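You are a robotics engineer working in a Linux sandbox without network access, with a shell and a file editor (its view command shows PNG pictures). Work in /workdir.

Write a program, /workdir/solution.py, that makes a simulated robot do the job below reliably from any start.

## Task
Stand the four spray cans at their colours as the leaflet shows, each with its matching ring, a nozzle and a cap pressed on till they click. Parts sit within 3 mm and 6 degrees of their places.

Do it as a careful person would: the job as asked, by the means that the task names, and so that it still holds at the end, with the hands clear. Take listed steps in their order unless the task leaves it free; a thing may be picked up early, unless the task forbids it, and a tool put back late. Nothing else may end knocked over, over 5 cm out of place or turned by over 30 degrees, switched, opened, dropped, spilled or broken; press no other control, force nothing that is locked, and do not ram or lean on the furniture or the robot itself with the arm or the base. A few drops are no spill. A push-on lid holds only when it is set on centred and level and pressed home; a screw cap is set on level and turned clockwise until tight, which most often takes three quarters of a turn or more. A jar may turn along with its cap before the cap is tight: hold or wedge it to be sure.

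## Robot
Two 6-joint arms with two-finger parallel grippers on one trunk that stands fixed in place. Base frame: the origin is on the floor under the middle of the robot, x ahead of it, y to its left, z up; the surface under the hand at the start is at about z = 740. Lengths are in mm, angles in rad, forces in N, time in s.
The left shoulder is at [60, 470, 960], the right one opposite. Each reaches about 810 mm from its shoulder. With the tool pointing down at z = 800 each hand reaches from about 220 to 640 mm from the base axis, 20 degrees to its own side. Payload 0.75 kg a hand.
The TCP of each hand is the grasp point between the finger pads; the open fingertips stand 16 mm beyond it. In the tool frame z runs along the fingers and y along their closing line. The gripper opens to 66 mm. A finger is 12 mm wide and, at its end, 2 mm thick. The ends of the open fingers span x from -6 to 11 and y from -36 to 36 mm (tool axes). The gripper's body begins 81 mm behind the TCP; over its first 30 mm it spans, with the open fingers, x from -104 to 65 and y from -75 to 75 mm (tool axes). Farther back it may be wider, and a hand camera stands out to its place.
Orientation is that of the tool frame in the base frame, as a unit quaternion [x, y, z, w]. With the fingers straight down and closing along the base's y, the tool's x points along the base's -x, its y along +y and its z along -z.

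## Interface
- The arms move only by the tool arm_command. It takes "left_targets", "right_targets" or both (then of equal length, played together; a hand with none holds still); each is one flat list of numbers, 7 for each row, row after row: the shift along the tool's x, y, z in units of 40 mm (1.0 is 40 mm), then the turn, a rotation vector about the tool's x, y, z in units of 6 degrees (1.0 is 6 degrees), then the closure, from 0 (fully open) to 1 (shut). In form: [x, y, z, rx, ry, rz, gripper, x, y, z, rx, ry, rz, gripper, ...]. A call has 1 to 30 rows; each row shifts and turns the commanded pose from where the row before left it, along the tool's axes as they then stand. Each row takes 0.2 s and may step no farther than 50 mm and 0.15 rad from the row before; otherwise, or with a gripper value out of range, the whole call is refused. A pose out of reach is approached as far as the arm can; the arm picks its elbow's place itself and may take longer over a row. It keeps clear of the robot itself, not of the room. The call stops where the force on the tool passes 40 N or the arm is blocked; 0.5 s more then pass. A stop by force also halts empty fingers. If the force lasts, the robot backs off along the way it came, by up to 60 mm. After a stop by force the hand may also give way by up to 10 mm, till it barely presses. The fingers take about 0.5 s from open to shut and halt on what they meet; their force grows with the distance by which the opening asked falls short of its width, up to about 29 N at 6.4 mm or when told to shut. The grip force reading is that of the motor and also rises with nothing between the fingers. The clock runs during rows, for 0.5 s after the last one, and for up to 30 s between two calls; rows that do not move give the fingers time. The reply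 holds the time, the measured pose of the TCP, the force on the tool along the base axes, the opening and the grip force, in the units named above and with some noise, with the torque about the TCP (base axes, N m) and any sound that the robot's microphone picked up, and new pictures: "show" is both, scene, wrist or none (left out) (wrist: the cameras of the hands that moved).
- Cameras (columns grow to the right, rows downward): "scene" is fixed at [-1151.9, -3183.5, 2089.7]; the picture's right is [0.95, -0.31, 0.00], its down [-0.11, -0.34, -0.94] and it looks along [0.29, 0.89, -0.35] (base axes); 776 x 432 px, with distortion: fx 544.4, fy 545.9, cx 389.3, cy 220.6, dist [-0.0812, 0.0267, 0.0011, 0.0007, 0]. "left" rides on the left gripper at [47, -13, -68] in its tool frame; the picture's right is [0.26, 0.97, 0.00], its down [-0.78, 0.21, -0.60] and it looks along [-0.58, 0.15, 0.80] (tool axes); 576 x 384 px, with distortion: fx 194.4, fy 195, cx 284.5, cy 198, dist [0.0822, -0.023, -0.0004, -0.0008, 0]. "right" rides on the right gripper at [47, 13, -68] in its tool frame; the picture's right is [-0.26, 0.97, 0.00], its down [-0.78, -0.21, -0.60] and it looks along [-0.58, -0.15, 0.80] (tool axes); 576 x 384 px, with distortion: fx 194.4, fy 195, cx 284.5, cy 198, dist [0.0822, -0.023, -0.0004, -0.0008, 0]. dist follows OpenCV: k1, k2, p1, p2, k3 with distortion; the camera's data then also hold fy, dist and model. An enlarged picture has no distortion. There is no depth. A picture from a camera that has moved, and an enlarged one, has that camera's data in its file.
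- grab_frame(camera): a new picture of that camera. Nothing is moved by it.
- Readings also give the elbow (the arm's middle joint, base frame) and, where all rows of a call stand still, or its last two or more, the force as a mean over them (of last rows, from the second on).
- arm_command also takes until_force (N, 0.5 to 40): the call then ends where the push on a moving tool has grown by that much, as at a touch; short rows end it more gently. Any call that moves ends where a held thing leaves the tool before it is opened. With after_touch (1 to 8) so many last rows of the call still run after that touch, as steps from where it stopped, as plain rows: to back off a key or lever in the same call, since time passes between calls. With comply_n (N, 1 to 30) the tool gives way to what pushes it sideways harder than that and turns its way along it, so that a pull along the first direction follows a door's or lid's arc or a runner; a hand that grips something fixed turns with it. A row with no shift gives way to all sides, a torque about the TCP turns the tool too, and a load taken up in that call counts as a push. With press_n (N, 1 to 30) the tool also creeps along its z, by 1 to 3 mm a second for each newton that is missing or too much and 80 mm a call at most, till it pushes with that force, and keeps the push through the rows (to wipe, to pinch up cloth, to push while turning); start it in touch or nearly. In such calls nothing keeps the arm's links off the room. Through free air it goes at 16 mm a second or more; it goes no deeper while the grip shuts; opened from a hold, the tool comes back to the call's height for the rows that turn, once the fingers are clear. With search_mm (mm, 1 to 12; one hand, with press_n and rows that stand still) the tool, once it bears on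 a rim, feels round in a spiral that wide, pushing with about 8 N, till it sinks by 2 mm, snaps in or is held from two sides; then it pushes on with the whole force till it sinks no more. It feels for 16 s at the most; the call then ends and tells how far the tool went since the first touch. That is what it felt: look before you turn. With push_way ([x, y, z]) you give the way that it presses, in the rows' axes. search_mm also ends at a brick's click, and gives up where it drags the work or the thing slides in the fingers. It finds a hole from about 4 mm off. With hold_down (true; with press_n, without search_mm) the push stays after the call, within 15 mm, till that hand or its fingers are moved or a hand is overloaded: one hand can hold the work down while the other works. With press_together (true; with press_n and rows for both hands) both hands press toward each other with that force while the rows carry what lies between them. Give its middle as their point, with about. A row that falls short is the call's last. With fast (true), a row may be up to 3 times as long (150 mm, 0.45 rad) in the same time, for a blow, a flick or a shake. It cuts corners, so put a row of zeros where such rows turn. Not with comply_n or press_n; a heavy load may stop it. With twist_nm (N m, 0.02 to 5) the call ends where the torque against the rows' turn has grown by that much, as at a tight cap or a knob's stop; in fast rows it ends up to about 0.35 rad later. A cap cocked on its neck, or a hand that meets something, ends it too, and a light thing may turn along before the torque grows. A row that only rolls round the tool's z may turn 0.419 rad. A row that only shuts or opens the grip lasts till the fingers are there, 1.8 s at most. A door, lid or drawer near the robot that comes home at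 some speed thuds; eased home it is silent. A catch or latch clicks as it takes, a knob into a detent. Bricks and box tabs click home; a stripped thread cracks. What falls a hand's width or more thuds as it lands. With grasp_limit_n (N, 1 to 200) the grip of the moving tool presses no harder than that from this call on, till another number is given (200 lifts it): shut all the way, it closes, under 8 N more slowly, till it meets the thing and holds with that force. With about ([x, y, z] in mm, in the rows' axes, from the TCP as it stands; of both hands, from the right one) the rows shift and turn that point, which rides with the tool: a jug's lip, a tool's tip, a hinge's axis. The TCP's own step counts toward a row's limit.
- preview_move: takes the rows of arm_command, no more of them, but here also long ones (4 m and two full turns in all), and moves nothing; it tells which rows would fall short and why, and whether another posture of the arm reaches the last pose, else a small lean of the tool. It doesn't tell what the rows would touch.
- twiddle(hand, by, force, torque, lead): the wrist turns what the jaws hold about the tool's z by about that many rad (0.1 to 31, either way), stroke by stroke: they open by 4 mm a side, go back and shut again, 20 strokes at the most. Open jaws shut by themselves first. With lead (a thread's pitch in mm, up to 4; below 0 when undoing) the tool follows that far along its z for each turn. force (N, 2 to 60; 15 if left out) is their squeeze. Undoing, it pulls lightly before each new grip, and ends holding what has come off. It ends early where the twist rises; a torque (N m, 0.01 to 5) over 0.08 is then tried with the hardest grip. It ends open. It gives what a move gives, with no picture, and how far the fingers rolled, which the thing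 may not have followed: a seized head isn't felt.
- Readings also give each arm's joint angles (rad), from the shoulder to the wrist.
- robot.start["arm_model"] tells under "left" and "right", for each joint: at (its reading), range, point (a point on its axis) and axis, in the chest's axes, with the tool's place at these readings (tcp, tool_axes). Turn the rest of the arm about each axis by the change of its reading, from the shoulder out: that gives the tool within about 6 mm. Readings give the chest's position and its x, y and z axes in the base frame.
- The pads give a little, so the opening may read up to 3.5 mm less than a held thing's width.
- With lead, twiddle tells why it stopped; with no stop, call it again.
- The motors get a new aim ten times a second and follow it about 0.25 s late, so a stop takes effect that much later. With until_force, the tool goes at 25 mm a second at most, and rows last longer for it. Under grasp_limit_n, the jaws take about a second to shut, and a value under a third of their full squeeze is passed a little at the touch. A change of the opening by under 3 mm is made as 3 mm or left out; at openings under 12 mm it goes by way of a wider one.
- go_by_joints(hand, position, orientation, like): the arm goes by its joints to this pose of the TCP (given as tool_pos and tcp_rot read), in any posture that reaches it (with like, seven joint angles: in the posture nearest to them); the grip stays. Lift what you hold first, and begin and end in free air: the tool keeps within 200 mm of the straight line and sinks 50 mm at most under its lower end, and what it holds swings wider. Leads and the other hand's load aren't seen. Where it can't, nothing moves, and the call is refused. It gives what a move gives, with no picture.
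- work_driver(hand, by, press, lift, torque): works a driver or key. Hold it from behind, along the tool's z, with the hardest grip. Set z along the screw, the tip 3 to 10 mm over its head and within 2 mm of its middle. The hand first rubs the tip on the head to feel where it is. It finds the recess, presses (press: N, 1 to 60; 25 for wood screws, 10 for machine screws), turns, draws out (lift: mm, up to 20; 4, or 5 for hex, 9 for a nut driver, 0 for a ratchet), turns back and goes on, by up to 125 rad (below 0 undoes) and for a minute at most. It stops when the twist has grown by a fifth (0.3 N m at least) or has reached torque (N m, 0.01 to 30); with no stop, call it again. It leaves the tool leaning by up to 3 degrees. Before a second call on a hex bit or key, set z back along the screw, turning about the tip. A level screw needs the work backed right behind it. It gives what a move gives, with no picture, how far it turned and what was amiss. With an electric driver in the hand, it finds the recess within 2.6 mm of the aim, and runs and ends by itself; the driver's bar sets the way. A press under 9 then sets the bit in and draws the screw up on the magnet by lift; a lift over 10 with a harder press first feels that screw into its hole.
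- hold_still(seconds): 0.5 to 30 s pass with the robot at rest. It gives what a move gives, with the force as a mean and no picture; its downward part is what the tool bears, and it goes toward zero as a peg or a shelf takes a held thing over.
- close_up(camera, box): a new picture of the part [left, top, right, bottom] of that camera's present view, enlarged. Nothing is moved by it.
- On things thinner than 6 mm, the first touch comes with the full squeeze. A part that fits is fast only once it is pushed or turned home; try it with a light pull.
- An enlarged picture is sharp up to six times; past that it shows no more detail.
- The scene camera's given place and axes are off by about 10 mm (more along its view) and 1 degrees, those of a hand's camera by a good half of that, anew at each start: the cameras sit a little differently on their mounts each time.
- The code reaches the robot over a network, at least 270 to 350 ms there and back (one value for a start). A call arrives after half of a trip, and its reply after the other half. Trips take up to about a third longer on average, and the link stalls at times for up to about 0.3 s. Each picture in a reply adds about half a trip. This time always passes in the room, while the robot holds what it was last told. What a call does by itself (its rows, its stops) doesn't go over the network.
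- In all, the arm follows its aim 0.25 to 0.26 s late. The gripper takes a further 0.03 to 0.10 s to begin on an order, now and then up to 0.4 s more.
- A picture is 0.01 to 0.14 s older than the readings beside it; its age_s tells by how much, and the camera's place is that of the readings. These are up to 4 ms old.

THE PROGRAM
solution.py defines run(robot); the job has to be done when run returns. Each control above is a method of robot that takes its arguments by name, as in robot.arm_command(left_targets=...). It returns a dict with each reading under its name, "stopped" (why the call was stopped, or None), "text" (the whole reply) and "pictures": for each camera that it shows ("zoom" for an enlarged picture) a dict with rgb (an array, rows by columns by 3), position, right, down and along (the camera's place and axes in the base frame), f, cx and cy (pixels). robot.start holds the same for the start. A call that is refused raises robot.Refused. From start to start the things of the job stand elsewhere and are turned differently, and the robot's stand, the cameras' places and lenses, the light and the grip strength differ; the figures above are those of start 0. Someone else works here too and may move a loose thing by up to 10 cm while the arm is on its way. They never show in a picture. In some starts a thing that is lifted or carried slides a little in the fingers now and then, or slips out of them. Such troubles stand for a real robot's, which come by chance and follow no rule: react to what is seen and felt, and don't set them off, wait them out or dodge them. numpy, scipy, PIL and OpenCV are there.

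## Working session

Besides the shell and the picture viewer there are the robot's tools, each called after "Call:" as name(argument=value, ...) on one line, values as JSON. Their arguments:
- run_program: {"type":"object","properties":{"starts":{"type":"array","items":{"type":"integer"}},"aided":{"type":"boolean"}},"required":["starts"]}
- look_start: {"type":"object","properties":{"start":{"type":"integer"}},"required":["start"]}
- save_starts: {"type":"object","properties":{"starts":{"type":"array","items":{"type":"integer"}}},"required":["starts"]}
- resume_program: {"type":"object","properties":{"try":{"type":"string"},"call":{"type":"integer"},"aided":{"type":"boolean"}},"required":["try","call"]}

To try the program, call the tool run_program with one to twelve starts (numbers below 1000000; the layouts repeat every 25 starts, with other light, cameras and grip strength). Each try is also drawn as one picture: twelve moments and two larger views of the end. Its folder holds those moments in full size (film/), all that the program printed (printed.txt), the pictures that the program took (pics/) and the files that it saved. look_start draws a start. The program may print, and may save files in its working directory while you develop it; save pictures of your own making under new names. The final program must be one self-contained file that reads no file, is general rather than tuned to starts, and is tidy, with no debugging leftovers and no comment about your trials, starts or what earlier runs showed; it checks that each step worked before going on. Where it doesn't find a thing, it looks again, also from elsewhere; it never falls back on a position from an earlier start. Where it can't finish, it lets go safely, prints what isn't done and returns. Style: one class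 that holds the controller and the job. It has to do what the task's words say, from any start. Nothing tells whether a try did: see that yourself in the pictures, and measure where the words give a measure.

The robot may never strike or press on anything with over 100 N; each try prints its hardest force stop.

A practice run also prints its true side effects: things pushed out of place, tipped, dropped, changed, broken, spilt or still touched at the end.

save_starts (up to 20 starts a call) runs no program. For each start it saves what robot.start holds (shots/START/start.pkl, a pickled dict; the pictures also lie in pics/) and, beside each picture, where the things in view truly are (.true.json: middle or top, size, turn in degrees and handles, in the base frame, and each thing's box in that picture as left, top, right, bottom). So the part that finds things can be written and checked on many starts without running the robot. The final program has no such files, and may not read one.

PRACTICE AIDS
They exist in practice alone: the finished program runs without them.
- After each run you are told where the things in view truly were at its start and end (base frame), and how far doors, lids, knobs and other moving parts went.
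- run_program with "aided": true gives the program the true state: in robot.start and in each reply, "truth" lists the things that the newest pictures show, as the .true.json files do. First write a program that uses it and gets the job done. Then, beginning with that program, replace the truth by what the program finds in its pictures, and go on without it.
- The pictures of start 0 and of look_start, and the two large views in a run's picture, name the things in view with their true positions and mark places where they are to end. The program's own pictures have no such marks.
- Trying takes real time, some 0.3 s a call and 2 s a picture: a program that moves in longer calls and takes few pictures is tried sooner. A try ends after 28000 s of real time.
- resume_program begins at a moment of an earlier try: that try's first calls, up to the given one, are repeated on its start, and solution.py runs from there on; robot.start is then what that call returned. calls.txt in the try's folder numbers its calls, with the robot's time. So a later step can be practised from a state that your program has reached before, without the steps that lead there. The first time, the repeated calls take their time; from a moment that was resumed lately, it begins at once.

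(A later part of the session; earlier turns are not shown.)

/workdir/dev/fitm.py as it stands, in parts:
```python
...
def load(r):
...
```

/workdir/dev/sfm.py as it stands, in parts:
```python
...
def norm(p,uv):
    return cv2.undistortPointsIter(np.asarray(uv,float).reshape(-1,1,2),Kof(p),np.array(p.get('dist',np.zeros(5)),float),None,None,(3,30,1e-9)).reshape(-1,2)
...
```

View /tmp/a.png

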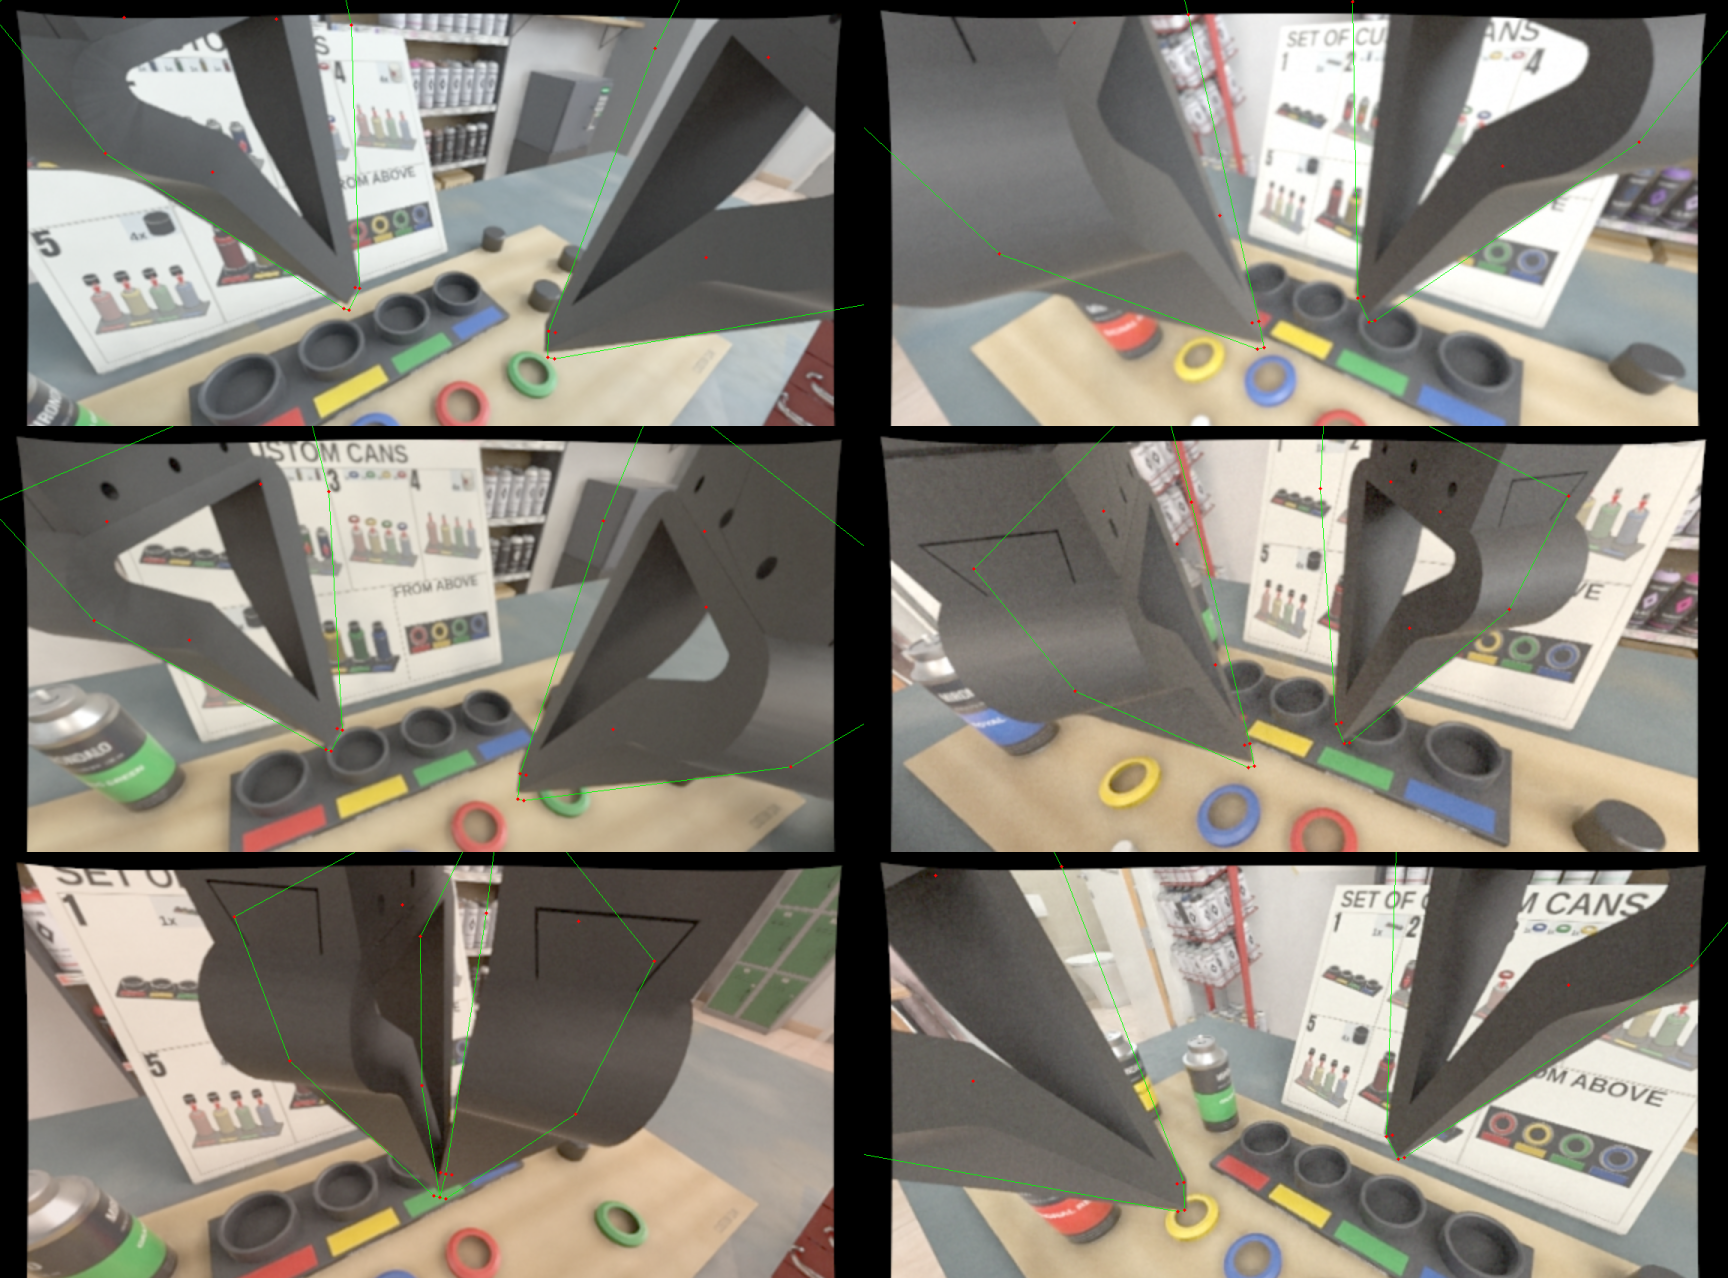

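```bash
cd /workdir; mkdir -p src; cat > src/a_head.py <<'E'
"""Stand four spray cans in their stand and press a ring, a nozzle and a cap on each."""
from types import SimpleNamespace

import cv2
import numpy as np
from scipy.spatial.transform import Rotation

HANDS = ("left", "right")
SIDE = {"left": 1, "right": -1}
UP = np.array([0.0, 0.0, 1.0])

# Arm (mm, rad). Joints: waist, shoulder, elbow, forearm roll, wrist pitch, wrist roll.
UPPER_ARM = np.array([59.55, 0.0, 300.0])
FOREARM, WRIST_TO_TCP = 300.0, 199.7
FRICTION = np.radians([0.2, 1.05, 0.5, 0.2, 0.33, 0.3])
CREEP_TIME = np.array([1.0, 30.0, 5.0, 1.5, 1.5, 1.0])
SAG = np.array([0.0, 0.32, 0.18, 1.5, 0.7, 0.0]) * 1e-2
CALIBRATION_SPREAD = np.r_[np.radians([1, 0.6, 0.8, 2, 2, 2]), 6, 6, 8, np.radians([0.6] * 3)]

# Outline of one finger in the tool frame, y counted from its inner face.
FINGER = np.array([[0, 0, 16.5], [11, 0, 16.5], [0, 2.5, 16.5], [11, 2.5, 16.5], [25, -1, -48],
                   [25, 26, -45], [-27, -1, -52], [-27, 24, -52], [24, 27, -64], [-27, -1, -75]], float)
E
cat > src/b_geo.py <<'E'


def rot_y(angle):
    c, s = np.cos(angle), np.sin(angle)
    return np.array([[c, 0, s], [0, 1, 0], [-s, 0, c]])


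def rot_z(angle):
    c, s = np.cos(angle), np.sin(angle)
    return np.array([[c, -s, 0], [s, c, 0], [0, 0, 1]])


def turn(vector):
    return Rotation.from_rotvec(vector).as_matrix()


def turn_between(a, b):
    """Rotation vector, in the base frame, that takes orientation a to b."""
    return Rotation.from_matrix(b @ a.T).as_rotvec()


def unit(v):
    return v / np.maximum(np.linalg.norm(v, axis=-1, keepdims=True), 1e-9)


def tool_axes(heading, lean, roll=0.0):
    """Tool orientation with the fingers leaning from straight down toward a heading (degrees)."""
    return rot_z(np.radians(heading)) @ rot_y(np.radians(180 - lean)) @ rot_z(np.radians(roll))
E
cat > src/c_arm.py <<'E'


class SprayCanJob:
    """Two-arm controller and the assembly job."""

    def __init__(self, robot):
        self.robot = robot
        self.state = dict(robot.start)
        chest = np.array(self.state["chest position"]).round()
        self.shoulder = {h: chest + self.state["arm_model"][h]["point"][1] for h in HANDS}
        self.errors = {h: np.zeros(12) for h in HANDS}
        self.mount = {}
        self.aim = {h: self.read_pose(h) for h in HANDS}
        self.closure = {h: 0.0 for h in HANDS}
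        self.load = {h: 0.0 for h in HANDS}

    # ------------------------------------------------------------------ kinematics

    def links(self, hand, q):
        """Elbow, wrist, TCP and tool axes at the joint angles q."""
        axes = rot_z(q[0]) @ rot_y(q[1])
        elbow = self.shoulder[hand] + axes @ UPPER_ARM
        axes = axes @ rot_y(q[2])
        wrist = elbow + axes[:, 2] * FOREARM
        axes = axes @ rot_z(q[3]) @ rot_y(q[4]) @ rot_z(q[5])
        return elbow, wrist, wrist + axes[:, 2] * WRIST_TO_TCP, axes

    def forward(self, hand, q):
        return self.links(hand, q)[2:]

    def inverse(self, hand, position, axes):
        """Elbow-up joint angles for a pose; the arm is straight where it is out of reach."""
        w = position - axes[:, 2] * WRIST_TO_TCP - self.shoulder[hand]
        upper, crank = np.linalg.norm(UPPER_ARM), np.arctan2(UPPER_ARM[0], UPPER_ARM[2])
        bend = np.arccos(np.clip((w @ w - upper ** 2 - FOREARM ** 2) / (2 * upper * FOREARM), -1, 1))
        waist = np.arctan2(w[1], w[0])
        pitch = np.arctan2(np.hypot(w[0], w[1]), w[2])
        pitch -= np.arctan2(FOREARM * np.sin(bend), upper + FOREARM * np.cos(bend))
        m = (rot_z(waist) @ rot_y(pitch + bend)).T @ axes
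        return np.array([waist, pitch - crank, bend + crank, np.arctan2(m[1, 2], m[0, 2]),
                         np.arccos(np.clip(m[2, 2], -1, 1)), np.arctan2(m[2, 1], -m[2, 0])])

    def sag(self, hand, q):
        """How far each joint gives under the weight of the arm and its load."""
        elbow, wrist, tcp, axes = self.links(hand, q)
        shoulder, fore = self.shoulder[hand], unit(wrist - elbow)
        across = rot_z(q[0])[:, 1]
        masses = [(0.79, shoulder + 0.65 * (elbow - shoulder)), (0.73, elbow + 0.63 * (wrist - elbow)),
                  (0.7, wrist + axes @ [-12, 0, 85]), (self.load[hand], tcp)]
        hinges = [(shoulder, across, 0), (elbow, across, 1), (wrist, fore, 2),
                  (wrist, unit(np.cross(fore, axes[:, 2])), 2)]
        torque = [sum(m * 0.00981 * np.cross(UP, c - p) @ axis for m, c in masses[first:])
                  for p, axis, first in hinges]
        return SAG * np.r_[0, torque, 0]

    def read_pose(self, hand):
        return (np.array(self.state[hand + "_tool_pos"], float),
                Rotation.from_quat(self.state[hand + "_tcp_rot"]).as_matrix())

    def joints(self, hand):
        """True joint angles: the readings plus the calibrated offsets."""
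        return self.inverse(hand, *self.read_pose(hand)) + self.errors[hand][:6]

    def pose(self, hand):
        return self.forward(hand, self.joints(hand))

    def width(self, hand):
        return self.state[hand + "_width"]

    # ------------------------------------------------------------------ motion

    def call(self, name, **arguments):
        reply = getattr(self.robot, name)(**arguments)
        self.state.update(reply)
        return reply

    def motor_pose(self, hand, q):
        """The pose to command so that the arm comes to rest at the true joint angles q."""
        return self.forward(hand, q - self.errors[hand][:6] - self.sag(hand, q))

    def send(self, hand, poses, **options):
        """Command a series of motor poses, one row or more for each; False if it was stopped."""
        rows = []
        for position, axes in poses:
            here, facing = self.aim[hand]
            shift, spin = position - here, facing.T @ turn_between(facing, axes)
            count = int(max(np.linalg.norm(shift) / 48, np.linalg.norm(spin) / 0.145)) + 1
            for i in range(count):
                step = (facing @ turn(spin * i / count)).T @ shift / count
                rows.append(np.r_[step / 40, spin / count / np.radians(6), self.closure[hand]])
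            self.aim[hand] = position, axes
        for first in range(0, len(rows), 30):
            targets = {hand + "_targets": np.ravel(rows[first:first + 30]).tolist()}
            if self.call("arm_command", **targets, **options)["stopped"]:
                self.aim[hand] = self.read_pose(hand)
                return False
        return True

    def resync(self, hand):
        """Give the arm an absolute aim where it stands, so that the relative rows are known again."""
        q = self.joints(hand)
        position, axes = self.motor_pose(hand, q)
        s = -SIDE[hand]
        self.call("go_by_joints", hand=hand, position=position.tolist(),
                  orientation=Rotation.from_matrix(axes).as_quat().tolist(),
                  like=[s * q[0], q[1], 0.0, q[2], s * q[3], q[4], s * q[5]])
        self.aim[hand] = position, axes

    def follow(self, hand, path, dwell=3, **options):
        """Run through true joint angles, a row for each, leading each joint by its friction."""
        aims, last = [], self.joints(hand)
        for q in path:
            speed = (q - last) / (0.2 * (1 + dwell * (len(path) == 1)))
            aims.append(q + np.clip(speed * (CREEP_TIME - 0.2), -FRICTION, FRICTION))
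            last = q
        aims += [aims[-1]] * dwell + [last]
        return self.send(hand, [self.motor_pose(hand, q) for q in aims], **options)

    def swing(self, hand, position, axes, pace=40.0):
        """Go to a pose with all joints turning evenly."""
        start, goal = self.joints(hand), self.inverse(hand, position, axes)
        way = [self.forward(hand, q) for q in np.linspace(start, goal, 9)]
        length = sum(max(np.linalg.norm(b[0] - a[0]), 330 * np.linalg.norm(turn_between(a[1], b[1])))
                     for a, b in zip(way, way[1:]))
        count = int(1.3 * length / pace) + 1
        t = np.arange(1, count + 1) / count
        return self.follow(hand, start + np.outer((t + t * t * (3 - 2 * t)) / 2, goal - start))

    def line(self, hand, position, axes, pace=12.0, **options):
        """Go to a pose along a straight line."""
        here, facing = self.pose(hand)
        spin = turn_between(facing, axes)
        count = int(max(np.linalg.norm(position - here), 200 * np.linalg.norm(spin)) / pace) + 1
        path = [self.inverse(hand, here + t * (position - here), turn(t * spin) @ facing)
                for t in np.arange(1, count + 1) / count]
        return self.follow(hand, path, **options)

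    def grip(self, hand, closure, rows=4, **options):
        self.closure[hand] = closure
        return self.send(hand, [self.aim[hand]] * rows, **options)

    # ------------------------------------------------------------------ pictures

    def make_view(self, hand, picture):
        """An undistorted picture together with the joint readings at which it was taken."""
        axes = Rotation.from_matrix(np.c_[picture["right"], picture["down"], picture["along"]]).as_matrix()
        if hand not in self.mount:
            position, tool = self.read_pose(hand)
            self.mount[hand] = tool.T @ (picture["position"] - position), tool.T @ axes
        tool = axes @ self.mount[hand][1].T
        read = self.inverse(hand, picture["position"] - tool @ self.mount[hand][0], tool)
        rgb, f, centre = np.asarray(picture["rgb"]), picture["f"], (picture["cx"], picture["cy"])
        seen = np.ones(rgb.shape[:2], np.uint8)
        if "dist" in picture:
            lens = np.array([[f, 0, centre[0]], [0, picture["fy"], centre[1]], [0, 0, 1]])
            ideal = np.array([[f, 0, centre[0]], [0, f, centre[1]], [0, 0, 1]])
            maps = cv2.initUndistortRectifyMap(lens, np.array(picture["dist"], float), None, ideal,
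                                               rgb.shape[1::-1], cv2.CV_32FC1)
            rgb, seen = cv2.remap(rgb, *maps, cv2.INTER_CUBIC), cv2.remap(seen, *maps, cv2.INTER_NEAREST)
        view = SimpleNamespace(hand=hand, read=read, rgb=rgb, f=f, centre=np.array(centre),
                               inside=seen, width=self.width(hand))
        self.place_view(view)
        return view

    def camera_pose(self, view, errors):
        position, tool = self.forward(view.hand, view.read + errors[:6])
        offset, axes = self.mount[view.hand]
        return position + tool @ (offset + errors[6:9]), tool @ turn(errors[9:]) @ axes

    def place_view(self, view):
        """Work out the view's true pose and which of its pixels the fingers leave free."""
        errors = self.errors[view.hand]
        view.origin, view.axes = self.camera_pose(view, errors)
        view.tcp, view.tool = self.forward(view.hand, view.read + errors[:6])
        view.free = view.inside.copy()
        for side in (1, -1):
            finger = (FINGER + [0, view.width / 2, 0]) * [1, side, 1]
            outline = self.project(view, view.tcp + finger @ view.tool.T)
            cv2.fillConvexPoly(view.free, cv2.convexHull(outline.astype(np.int32)), 0)
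        size = 2 * int(view.f / 90) + 1
        view.free = cv2.erode(view.free, np.ones((size, size), np.uint8), borderValue=0)

    @staticmethod
    def project(view, points):
        local = (points - view.origin) @ view.axes
        return view.centre + view.f * local[..., :2] / np.maximum(local[..., 2:], 2.0)

    def look(self, hand):
        return self.make_view(hand, self.call("grab_frame", camera=hand)["pictures"][hand])

    def look_closely(self, hand, points):
        """An enlarged picture that just holds the given points."""
        lens = self.robot.start["pictures"][hand]
        size = np.array(lens["rgb"].shape[1::-1])
        here = SimpleNamespace(hand=hand, read=self.inverse(hand, *self.read_pose(hand)))
        origin, axes = self.camera_pose(here, self.errors[hand])
        local = (np.asarray(points) - origin) @ axes
        ray = local[:, :2] / np.maximum(local[:, 2:], 2.0)
        spread = np.minimum((ray ** 2).sum(1, keepdims=True), 2.5)
        pixels = ray * (1 + lens["dist"][0] * spread + lens["dist"][1] * spread ** 2) * lens["f"]
        pixels = np.clip(pixels + [lens["cx"], lens["cy"]], 0, size)
        half = size / 2 * np.clip((np.ptp(pixels, axis=0) / size).max(), 0.2, 1.0)
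        middle = np.clip((pixels.min(0) + pixels.max(0)) / 2, half, size - half)
        box = np.r_[middle - half, middle + half].round().astype(int).tolist()
        return self.make_view(hand, self.call("close_up", camera=hand, box=box)["pictures"]["zoom"])

    # ------------------------------------------------------------------ calibration

    @staticmethod
    def match_views(views):
        """Pairs of rays that show the same feature, with the numbers of their two views."""
        sift = cv2.SIFT_create(1500, contrastThreshold=0.02, enable_precise_upscale=True)
        found = []
        for view in views:
            keys, looks = sift.detectAndCompute(cv2.cvtColor(view.rgb, cv2.COLOR_RGB2GRAY), view.free)
            rays = (np.array([key.pt for key in keys]) - view.centre) / view.f
            found.append((np.c_[rays, np.ones(len(rays))], np.sqrt(looks / looks.sum(1, keepdims=True))))
        pairs = []
        for i, (rays_i, looks_i) in enumerate(found):
            for j, (rays_j, looks_j) in enumerate(found[:i]):
                alike = looks_i @ looks_j.T
                rows, best = np.arange(len(alike)), alike.argmax(1)
                top = alike[rows, best]
                good = (alike.max(0)[best] <= top) & (np.linalg.norm(rays_i - rays_j[best], axis=1) > 0.02)
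                alike[rows, best] = 0
                good &= 1 - top < 0.5 * (1 - alike.max(1))
                pairs.append(np.c_[np.tile([i, j], (good.sum(), 1)), rays_i[good], rays_j[best[good]]])
        pairs = np.vstack(pairs)
        return pairs[:, 0].astype(int), pairs[:, 1].astype(int), pairs[:, 2:5], pairs[:, 5:]

    def calibrate(self, views):
        """Fit joint offsets and camera mounts so that matching rays meet; the share that do is returned."""
        first, second, rays_a, rays_b = self.match_views(views)

        def misses(x):
            errors = dict(zip(HANDS, x.reshape(2, 12) * CALIBRATION_SPREAD))
            origin, axes = map(np.array, zip(*[self.camera_pose(v, errors[v.hand]) for v in views]))
            a = np.einsum("nij,nj->ni", axes[first], rays_a)
            b = np.einsum("nij,nj->ni", axes[second], rays_b)
            base = origin[first] - origin[second]
            plane_a, plane_b = np.cross(base, a), np.cross(base, b)
            slope = np.c_[np.einsum("nji,nj->ni", axes[second], plane_a)[:, :2],
                          np.einsum("nji,nj->ni", axes[first], plane_b)[:, :2]]
            return views[0].f * (plane_a * b).sum(1) / np.linalg.norm(slope, axis=1)

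        x = np.zeros(24)
        for scale in (24, 16, 8, 4, 2, 1, 0.5, 0.5, 0.5, 0.4, 0.4, 0.4):
            miss = misses(x)
            slopes = np.array([(misses(x + 1e-3 * step) - miss) * 1e3 for step in np.eye(24)])
            weight = 1 / (1 + (miss / scale) ** 2) ** 2 / max(scale, 0.8) ** 2
            x -= np.linalg.solve(slopes * weight @ slopes.T + np.eye(24), slopes @ (weight * miss) + x)
        self.errors = dict(zip(HANDS, x.reshape(2, 12) * CALIBRATION_SPREAD))
        for view in views:
            self.place_view(view)
        return np.mean(np.abs(misses(x)) < 0.7)

    def park(self, hand):
        return self.swing(hand, np.array([290.0, SIDE[hand] * 480, 1040]), tool_axes(0, 5))

    def survey(self, hand, stations):
        views = []
        for x, y, z, heading, lean, roll in stations:
            s = SIDE[hand]
            self.swing(hand, np.array([x, s * y, z], float), tool_axes(s * heading, lean, s * roll))
            self.call("hold_still", seconds=0.5)
            views.append(self.look(hand))
        self.park(hand)
        return views
E
cat > src/stations.py <<'E'

# Viewing stations of the left hand (mirrored for the right): x, y, z, heading, lean, roll.
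STATIONS = [(330, 500, 1010, 0, -12, 15), (470, 520, 990, -10, -20, 0), (400, 420, 1010, -20, 5, 45),
            (500, 330, 1000, -20, -15, -10), (300, 330, 970, -70, 25, -75), (400, 250, 1000, -30, 0, -30),
            (500, 200, 990, 0, 35, 20), (430, 130, 980, -35, -5, 5), (470, 50, 960, -65, 45, -20),
            (330, 60, 980, -20, 5, -20), (270, 160, 1020, 25, 25, 45), (240, 330, 990, -40, 10, 30)]
E
cat > dev/harness.py <<'E'


import pickle,time,os,traceback
np.set_printoptions(precision=2,suppress=True,linewidth=220)
LOG=open('log.txt','w')
def say(*a): print(*a,file=LOG,flush=True)
class Dev(SprayCanJob):
    def __init__(s,robot):
        super().__init__(robot); s.views=[]; s.truth={}; s.ncall=0
    def call(s,name,**k):
        o=super().call(name,**k); s.ncall+=1
        ex=[l for l in o['text'].split('\n') if l and not l.startswith(('left_','right_','time_s','chest','pictures','truth','left joints','right joints','head pan','taken','stops so far')) and 'times; it has' not in l]
        if ex: say('   !',s.ncall,name,ex)
        if 'truth' in o: s.truth=o['truth']
        return o
    def make_view(s,h,p):
        v=super().make_view(h,p); v.truth=s.truth; v.n=len(s.views); v.call=s.ncall; s.views.append(v); return v
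    def rep(s,h,p=None,R=None,tag=''):
        P,A=s.pose(h)
        say(tag,s.ncall,'t%.1f'%s.state['time_s'],h[0],P if p is None else P-p,'' if R is None else np.degrees(turn_between(R,A)),'F',s.state[h+'_contact_force'],'w',s.width(h),s.state[h+'_grip_force'])
    def dump(s):
        pickle.dump(dict(views=s.views,errors=s.errors,mount=s.mount,start=s.robot.start),open('views.pkl','wb'))
    def setup(s):
        for h in HANDS: s.resync(h)
        for h in HANDS: s.park(h)
        V=[v for h in HANDS for v in s.survey(h,STATIONS)]
        t=time.time(); q=s.calibrate(V); say('calib',q,time.time()-t)
        for h in HANDS: e=s.errors[h]; say(h,np.degrees(e[:6]),e[6:9],np.degrees(e[9:]))
        return V
    def find(s,name):
        return [np.array(t['centre']) for t in s.truth if name in t['name']]
def run(robot):
    j=Dev(robot)
    try: experiment(j)
    except Exception: say(traceback.format_exc()); print('CRASH')
    j.dump()
E
cat > dev/e1.py <<'E'
def experiment(j):
    V=j.setup()
    h='right'; rng=np.random.default_rng(0)
    P=np.array([540,-60,900.]);R=tool_axes(35,40)
    j.swing(h,P+[0,0,60],R); j.rep(h,P+[0,0,60],R,'swing')
    j.line(h,P,R); j.rep(h,P,R,'line')
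    for i in range(8):
        j.follow(h,[j.inverse(h,P,R)]); j.rep(h,P,R,'pulse')
    for i in range(6):
        j.send(h,[j.aim[h]]*3); j.rep(h,P,R,'zero')
    for i in range(10):
        j.send(h,[(j.aim[h][0]+[0,0,.02*(-1)**i],j.aim[h][1])]+[j.aim[h]]*0); j.rep(h,P,R,'tiny')
    for k in range(10):
        Q=P+rng.normal(size=3)*[15,15,10]
        j.line(h,Q,R); j.rep(h,Q,R,'line')
        for i in range(3): j.follow(h,[j.inverse(h,Q,R)]); j.rep(h,Q,R,'  pulse')
    j.swing(h,P+[-100,0,60],R)
    # close-ups
    def ring(c,r,z0,z1): return np.array([c*[1,1,0]+[a,b,z] for a in(-r,r) for b in(-r,r) for z in(z0,z1)])
    for c,r,H in (([445,-95,748.],26,11),([368,-145,748.],8,15),([636,-305,748.],19,30)):
        c=np.array(c)
        for hd,ln in ((35,10),(35,45)):
            R=tool_axes(hd,ln); P=c+[0,0,H+15]-R[:,2]*18
            j.swing(h,P+[0,0,70],R); j.line(h,P,R); j.call('hold_still',seconds=1); j.look(h); j.look_closely(h,ring(c,r,748,748+H)); j.line(h,P+[0,0,70],R)
    j.park(h); h='left'; c=np.array([425,151,748.])
    for hd,ln in ((-10,10),(-60,35),(0,55)):
        R=tool_axes(hd,ln); P=c+[0,0,140]-R[:,2]*22
        j.swing(h,P+[0,0,70],R); j.line(h,P,R); j.call('hold_still',seconds=1); j.look(h); j.look_closely(h,ring(c,24,848,880)); j.line(h,P+[0,0,70],R)
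E
cat > mk.sh <<'E'
#!/bin/bash
cd /workdir; cat src/a_*.py src/stations.py src/b_*.py src/[c-y]_*.py dev/harness.py "$@" > solution.py; python3 -m py_compile solution.py
E
chmod +x mk.sh; ./mk.sh dev/e1.py; python3 - <<'E'
import sys,os,pickle,types; os.chdir('/tmp'); sys.path.insert(0,'/workdir')
from solution import *
j=SprayCanJob(types.SimpleNamespace(start=pickle.load(open('/workdir/shots/0/start.pkl','rb'))))
for x,y,z,a,b,c in STATIONS: print(np.degrees(j.inverse('left',np.array([x,y,z]),tool_axes(a,b,c))))
E
```

```text
[  5.5   -7.66 109.19   1.14  90.42  20.39]
[  4.57  24.88  70.75   5.08 103.72  14.93]
[ -7.75  -5.27 105.88  -1.1   74.5   57.5 ]
[-17.89  33.1   54.21   0.57 107.68  -7.78]
[-16.04 -22.51 133.8  -24.38  55.89  -9.5 ]
[-32.91   9.56  89.31   0.    81.13 -32.91]
[-39.68  14.78  90.95  28.7   49.69 -33.7 ]
[-42.33  34.72  54.08  -0.64  96.16  -2.37]
[-39.81  24.    87.23 -35.15  31.52  29.36]
[-57.88  24.48  71.15   3.11  80.44 -58.29]
[-68.88   3.1   97.53  25.2   82.01 -53.03]
[-37.49 -30.32 132.32  -0.47  68.01  32.64]
```

```bash
cd /workdir; ls; ls runs | tail -3; cat src/a_head.py src/stations.py src/b_geo.py; cat src/c_arm.py
```

```text
__pycache__
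dev
lay.py
mk.sh
mont.py
pics
runs
shots
solution.py
src
start0
008_start9
009_start0
009_start34
"""Stand four spray cans in their stand and press a ring, a nozzle and a cap on each."""
from types import SimpleNamespace

import cv2
import numpy as np
from scipy.spatial.transform import Rotation

HANDS = ("left", "right")
SIDE = {"left": 1, "right": -1}
UP = np.array([0.0, 0.0, 1.0])

# Arm (mm, rad). Joints: waist, shoulder, elbow, forearm roll, wrist pitch, wrist roll.
UPPER_ARM = np.array([59.55, 0.0, 300.0])
FOREARM, WRIST_TO_TCP = 300.0, 199.7
FRICTION = np.radians([0.2, 1.05, 0.5, 0.2, 0.33, 0.3])
CREEP_TIME = np.array([1.0, 30.0, 5.0, 1.5, 1.5, 1.0])
SAG = np.array([0.0, 0.32, 0.18, 1.5, 0.7, 0.0]) * 1e-2
CALIBRATION_SPREAD = np.r_[np.radians([1, 0.6, 0.8, 2, 2, 2]), 6, 6, 8, np.radians([0.6] * 3)]

# Outline of one finger in the tool frame, y counted from its inner face.
FINGER = np.array([[0, 0, 16.5], [11, 0, 16.5], [0, 2.5, 16.5], [11, 2.5, 16.5], [25, -1, -48],
                   [25, 26, -45], [-27, -1, -52], [-27, 24, -52], [24, 27, -64], [-27, -1, -75]], float)

# Viewing stations of the left hand (mirrored for the right): x, y, z, heading, lean, roll.
STATIONS = [(330, 500, 1010, 0, -12, 15), (470, 520, 990, -10, -20, 0), (400, 420, 1010, -20, 5, 45),
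            (500, 330, 1000, -20, -15, -10), (300, 330, 970, -70, 25, -75), (400, 250, 1000, -30, 0, -30),
            (500, 200, 990, 0, 35, 20), (430, 130, 980, -35, -5, 5), (470, 50, 960, -65, 45, -20),
            (330, 60, 980, -20, 5, -20), (270, 160, 1020, 25, 25, 45), (240, 330, 990, -40, 10, 30)]


def rot_y(angle):
    c, s = np.cos(angle), np.sin(angle)
    return np.array([[c, 0, s], [0, 1, 0], [-s, 0, c]])


def rot_z(angle):
    c, s = np.cos(angle), np.sin(angle)
    return np.array([[c, -s, 0], [s, c, 0], [0, 0, 1]])


def turn(vector):
    return Rotation.from_rotvec(vector).as_matrix()


def turn_between(a, b):
    """Rotation vector, in the base frame, that takes orientation a to b."""
    return Rotation.from_matrix(b @ a.T).as_rotvec()


def unit(v):
    return v / np.maximum(np.linalg.norm(v, axis=-1, keepdims=True), 1e-9)


def tool_axes(heading, lean, roll=0.0):
    """Tool orientation with the fingers leaning from straight down toward a heading (degrees)."""
    return rot_z(np.radians(heading)) @ rot_y(np.radians(180 - lean)) @ rot_z(np.radians(roll))


class SprayCanJob:
    """Two-arm controller and the assembly job."""

    def __init__(self, robot):
        self.robot = robot
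        self.state = dict(robot.start)
        chest = np.array(self.state["chest position"]).round()
        self.shoulder = {h: chest + self.state["arm_model"][h]["point"][1] for h in HANDS}
        self.errors = {h: np.zeros(12) for h in HANDS}
        self.mount = {}
        self.aim = {h: self.read_pose(h) for h in HANDS}
        self.closure = {h: 0.0 for h in HANDS}
        self.load = {h: 0.0 for h in HANDS}

    # ------------------------------------------------------------------ kinematics

    def links(self, hand, q):
        """Elbow, wrist, TCP and tool axes at the joint angles q."""
        axes = rot_z(q[0]) @ rot_y(q[1])
        elbow = self.shoulder[hand] + axes @ UPPER_ARM
        axes = axes @ rot_y(q[2])
        wrist = elbow + axes[:, 2] * FOREARM
        axes = axes @ rot_z(q[3]) @ rot_y(q[4]) @ rot_z(q[5])
        return elbow, wrist, wrist + axes[:, 2] * WRIST_TO_TCP, axes

    def forward(self, hand, q):
        return self.links(hand, q)[2:]

    def inverse(self, hand, position, axes):
        """Elbow-up joint angles for a pose; the arm is straight where it is out of reach."""
        w = position - axes[:, 2] * WRIST_TO_TCP - self.shoulder[hand]
        upper, crank = np.linalg.norm(UPPER_ARM), np.arctan2(UPPER_ARM[0], UPPER_ARM[2])
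        bend = np.arccos(np.clip((w @ w - upper ** 2 - FOREARM ** 2) / (2 * upper * FOREARM), -1, 1))
        waist = np.arctan2(w[1], w[0])
        pitch = np.arctan2(np.hypot(w[0], w[1]), w[2])
        pitch -= np.arctan2(FOREARM * np.sin(bend), upper + FOREARM * np.cos(bend))
        m = (rot_z(waist) @ rot_y(pitch + bend)).T @ axes
        return np.array([waist, pitch - crank, bend + crank, np.arctan2(m[1, 2], m[0, 2]),
                         np.arccos(np.clip(m[2, 2], -1, 1)), np.arctan2(m[2, 1], -m[2, 0])])

    def sag(self, hand, q):
        """How far each joint gives under the weight of the arm and its load."""
        elbow, wrist, tcp, axes = self.links(hand, q)
        shoulder, fore = self.shoulder[hand], unit(wrist - elbow)
        across = rot_z(q[0])[:, 1]
        masses = [(0.79, shoulder + 0.65 * (elbow - shoulder)), (0.73, elbow + 0.63 * (wrist - elbow)),
                  (0.7, wrist + axes @ [-12, 0, 85]), (self.load[hand], tcp)]
        hinges = [(shoulder, across, 0), (elbow, across, 1), (wrist, fore, 2),
                  (wrist, unit(np.cross(fore, axes[:, 2])), 2)]
        torque = [sum(m * 0.00981 * np.cross(UP, c - p) @ axis for m, c in masses[first:])
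                  for p, axis, first in hinges]
        return SAG * np.r_[0, torque, 0]

    def read_pose(self, hand):
        return (np.array(self.state[hand + "_tool_pos"], float),
                Rotation.from_quat(self.state[hand + "_tcp_rot"]).as_matrix())

    def joints(self, hand):
        """True joint angles: the readings plus the calibrated offsets."""
        return self.inverse(hand, *self.read_pose(hand)) + self.errors[hand][:6]

    def pose(self, hand):
        return self.forward(hand, self.joints(hand))

    def width(self, hand):
        return self.state[hand + "_width"]

    # ------------------------------------------------------------------ motion

    def call(self, name, **arguments):
        reply = getattr(self.robot, name)(**arguments)
        self.state.update(reply)
        return reply

    def motor_pose(self, hand, q):
        """The pose to command so that the arm comes to rest at the true joint angles q."""
        return self.forward(hand, q - self.errors[hand][:6] - self.sag(hand, q))

    def send(self, hand, poses, **options):
        """Command a series of motor poses, one row or more for each; False if it was stopped."""
        rows = []
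        for position, axes in poses:
            here, facing = self.aim[hand]
            shift, spin = position - here, facing.T @ turn_between(facing, axes)
            count = int(max(np.linalg.norm(shift) / 48, np.linalg.norm(spin) / 0.145)) + 1
            for i in range(count):
                step = (facing @ turn(spin * i / count)).T @ shift / count
                rows.append(np.r_[step / 40, spin / count / np.radians(6), self.closure[hand]])
            self.aim[hand] = position, axes
        for first in range(0, len(rows), 30):
            targets = {hand + "_targets": np.ravel(rows[first:first + 30]).tolist()}
            if self.call("arm_command", **targets, **options)["stopped"]:
                self.aim[hand] = self.read_pose(hand)
                return False
        return True

    def resync(self, hand):
        """Give the arm an absolute aim where it stands, so that the relative rows are known again."""
        q = self.joints(hand)
        position, axes = self.motor_pose(hand, q)
        s = -SIDE[hand]
        self.call("go_by_joints", hand=hand, position=position.tolist(),
                  orientation=Rotation.from_matrix(axes).as_quat().tolist(),
                  like=[s * q[0], q[1], 0.0, q[2], s * q[3], q[4], s * q[5]])
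        self.aim[hand] = position, axes

    def follow(self, hand, path, dwell=3, **options):
        """Run through true joint angles, a row for each, leading each joint by its friction."""
        aims, last = [], self.joints(hand)
        for q in path:
            speed = (q - last) / (0.2 * (1 + dwell * (len(path) == 1)))
            aims.append(q + np.clip(speed * (CREEP_TIME - 0.2), -FRICTION, FRICTION))
            last = q
        aims += [aims[-1]] * dwell + [last]
        return self.send(hand, [self.motor_pose(hand, q) for q in aims], **options)

    def swing(self, hand, position, axes, pace=40.0):
        """Go to a pose with all joints turning evenly."""
        start, goal = self.joints(hand), self.inverse(hand, position, axes)
        way = [self.forward(hand, q) for q in np.linspace(start, goal, 9)]
        length = sum(max(np.linalg.norm(b[0] - a[0]), 330 * np.linalg.norm(turn_between(a[1], b[1])))
                     for a, b in zip(way, way[1:]))
        count = int(1.3 * length / pace) + 1
        t = np.arange(1, count + 1) / count
        return self.follow(hand, start + np.outer((t + t * t * (3 - 2 * t)) / 2, goal - start))

    def line(self, hand, position, axes, pace=12.0, **options):
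        """Go to a pose along a straight line."""
        here, facing = self.pose(hand)
        spin = turn_between(facing, axes)
        count = int(max(np.linalg.norm(position - here), 200 * np.linalg.norm(spin)) / pace) + 1
        path = [self.inverse(hand, here + t * (position - here), turn(t * spin) @ facing)
                for t in np.arange(1, count + 1) / count]
        return self.follow(hand, path, **options)

    def grip(self, hand, closure, rows=4, **options):
        self.closure[hand] = closure
        return self.send(hand, [self.aim[hand]] * rows, **options)

    # ------------------------------------------------------------------ pictures

    def make_view(self, hand, picture):
        """An undistorted picture together with the joint readings at which it was taken."""
        axes = Rotation.from_matrix(np.c_[picture["right"], picture["down"], picture["along"]]).as_matrix()
        if hand not in self.mount:
            position, tool = self.read_pose(hand)
            self.mount[hand] = tool.T @ (picture["position"] - position), tool.T @ axes
        tool = axes @ self.mount[hand][1].T
        read = self.inverse(hand, picture["position"] - tool @ self.mount[hand][0], tool)
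        rgb, f, centre = np.asarray(picture["rgb"]), picture["f"], (picture["cx"], picture["cy"])
        seen = np.ones(rgb.shape[:2], np.uint8)
        if "dist" in picture:
            lens = np.array([[f, 0, centre[0]], [0, picture["fy"], centre[1]], [0, 0, 1]])
            ideal = np.array([[f, 0, centre[0]], [0, f, centre[1]], [0, 0, 1]])
            maps = cv2.initUndistortRectifyMap(lens, np.array(picture["dist"], float), None, ideal,
                                               rgb.shape[1::-1], cv2.CV_32FC1)
            rgb, seen = cv2.remap(rgb, *maps, cv2.INTER_CUBIC), cv2.remap(seen, *maps, cv2.INTER_NEAREST)
        view = SimpleNamespace(hand=hand, read=read, rgb=rgb, f=f, centre=np.array(centre),
                               inside=seen, width=self.width(hand))
        self.place_view(view)
        return view

    def camera_pose(self, view, errors):
        position, tool = self.forward(view.hand, view.read + errors[:6])
        offset, axes = self.mount[view.hand]
        return position + tool @ (offset + errors[6:9]), tool @ turn(errors[9:]) @ axes

    def place_view(self, view):
        """Work out the view's true pose and which of its pixels the fingers leave free."""
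        errors = self.errors[view.hand]
        view.origin, view.axes = self.camera_pose(view, errors)
        view.tcp, view.tool = self.forward(view.hand, view.read + errors[:6])
        view.free = view.inside.copy()
        for side in (1, -1):
            finger = (FINGER + [0, view.width / 2, 0]) * [1, side, 1]
            outline = self.project(view, view.tcp + finger @ view.tool.T)
            cv2.fillConvexPoly(view.free, cv2.convexHull(outline.astype(np.int32)), 0)
        size = 2 * int(view.f / 90) + 1
        view.free = cv2.erode(view.free, np.ones((size, size), np.uint8), borderValue=0)

    @staticmethod
    def project(view, points):
        local = (points - view.origin) @ view.axes
        return view.centre + view.f * local[..., :2] / np.maximum(local[..., 2:], 2.0)

    def look(self, hand):
        return self.make_view(hand, self.call("grab_frame", camera=hand)["pictures"][hand])

    def look_closely(self, hand, points):
        """An enlarged picture that just holds the given points."""
        lens = self.robot.start["pictures"][hand]
        size = np.array(lens["rgb"].shape[1::-1])
        here = SimpleNamespace(hand=hand, read=self.inverse(hand, *self.read_pose(hand)))
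        origin, axes = self.camera_pose(here, self.errors[hand])
        local = (np.asarray(points) - origin) @ axes
        ray = local[:, :2] / np.maximum(local[:, 2:], 2.0)
        spread = np.minimum((ray ** 2).sum(1, keepdims=True), 2.5)
        pixels = ray * (1 + lens["dist"][0] * spread + lens["dist"][1] * spread ** 2) * lens["f"]
        pixels = np.clip(pixels + [lens["cx"], lens["cy"]], 0, size)
        half = size / 2 * np.clip((np.ptp(pixels, axis=0) / size).max(), 0.2, 1.0)
        middle = np.clip((pixels.min(0) + pixels.max(0)) / 2, half, size - half)
        box = np.r_[middle - half, middle + half].round().astype(int).tolist()
        return self.make_view(hand, self.call("close_up", camera=hand, box=box)["pictures"]["zoom"])

    # ------------------------------------------------------------------ calibration

    @staticmethod
    def match_views(views):
        """Pairs of rays that show the same feature, with the numbers of their two views."""
        sift = cv2.SIFT_create(1500, contrastThreshold=0.02, enable_precise_upscale=True)
        found = []
        for view in views:
            keys, looks = sift.detectAndCompute(cv2.cvtColor(view.rgb, cv2.COLOR_RGB2GRAY), view.free)
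            rays = (np.array([key.pt for key in keys]) - view.centre) / view.f
            found.append((np.c_[rays, np.ones(len(rays))], np.sqrt(looks / looks.sum(1, keepdims=True))))
        pairs = []
        for i, (rays_i, looks_i) in enumerate(found):
            for j, (rays_j, looks_j) in enumerate(found[:i]):
                alike = looks_i @ looks_j.T
                rows, best = np.arange(len(alike)), alike.argmax(1)
                top = alike[rows, best]
                good = (alike.max(0)[best] <= top) & (np.linalg.norm(rays_i - rays_j[best], axis=1) > 0.02)
                alike[rows, best] = 0
                good &= 1 - top < 0.5 * (1 - alike.max(1))
                pairs.append(np.c_[np.tile([i, j], (good.sum(), 1)), rays_i[good], rays_j[best[good]]])
        pairs = np.vstack(pairs)
        return pairs[:, 0].astype(int), pairs[:, 1].astype(int), pairs[:, 2:5], pairs[:, 5:]

    def calibrate(self, views):
        """Fit joint offsets and camera mounts so that matching rays meet; the share that do is returned."""
        first, second, rays_a, rays_b = self.match_views(views)

        def misses(x):
            errors = dict(zip(HANDS, x.reshape(2, 12) * CALIBRATION_SPREAD))
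            origin, axes = map(np.array, zip(*[self.camera_pose(v, errors[v.hand]) for v in views]))
            a = np.einsum("nij,nj->ni", axes[first], rays_a)
            b = np.einsum("nij,nj->ni", axes[second], rays_b)
            base = origin[first] - origin[second]
            plane_a, plane_b = np.cross(base, a), np.cross(base, b)
            slope = np.c_[np.einsum("nji,nj->ni", axes[second], plane_a)[:, :2],
                          np.einsum("nji,nj->ni", axes[first], plane_b)[:, :2]]
            return views[0].f * (plane_a * b).sum(1) / np.linalg.norm(slope, axis=1)

        x = np.zeros(24)
        for scale in (24, 16, 8, 4, 2, 1, 0.5, 0.5, 0.5, 0.4, 0.4, 0.4):
            miss = misses(x)
            slopes = np.array([(misses(x + 1e-3 * step) - miss) * 1e3 for step in np.eye(24)])
            weight = 1 / (1 + (miss / scale) ** 2) ** 2 / max(scale, 0.8) ** 2
            x -= np.linalg.solve(slopes * weight @ slopes.T + np.eye(24), slopes @ (weight * miss) + x)
        self.errors = dict(zip(HANDS, x.reshape(2, 12) * CALIBRATION_SPREAD))
        for view in views:
            self.place_view(view)
        return np.mean(np.abs(misses(x)) < 0.7)

    def park(self, hand):
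        return self.swing(hand, np.array([290.0, SIDE[hand] * 480, 1040]), tool_axes(0, 5))

    def survey(self, hand, stations):
        views = []
        for x, y, z, heading, lean, roll in stations:
            s = SIDE[hand]
            self.swing(hand, np.array([x, s * y, z], float), tool_axes(s * heading, lean, s * roll))
            self.call("hold_still", seconds=0.5)
            views.append(self.look(hand))
        self.park(hand)
        return views
```

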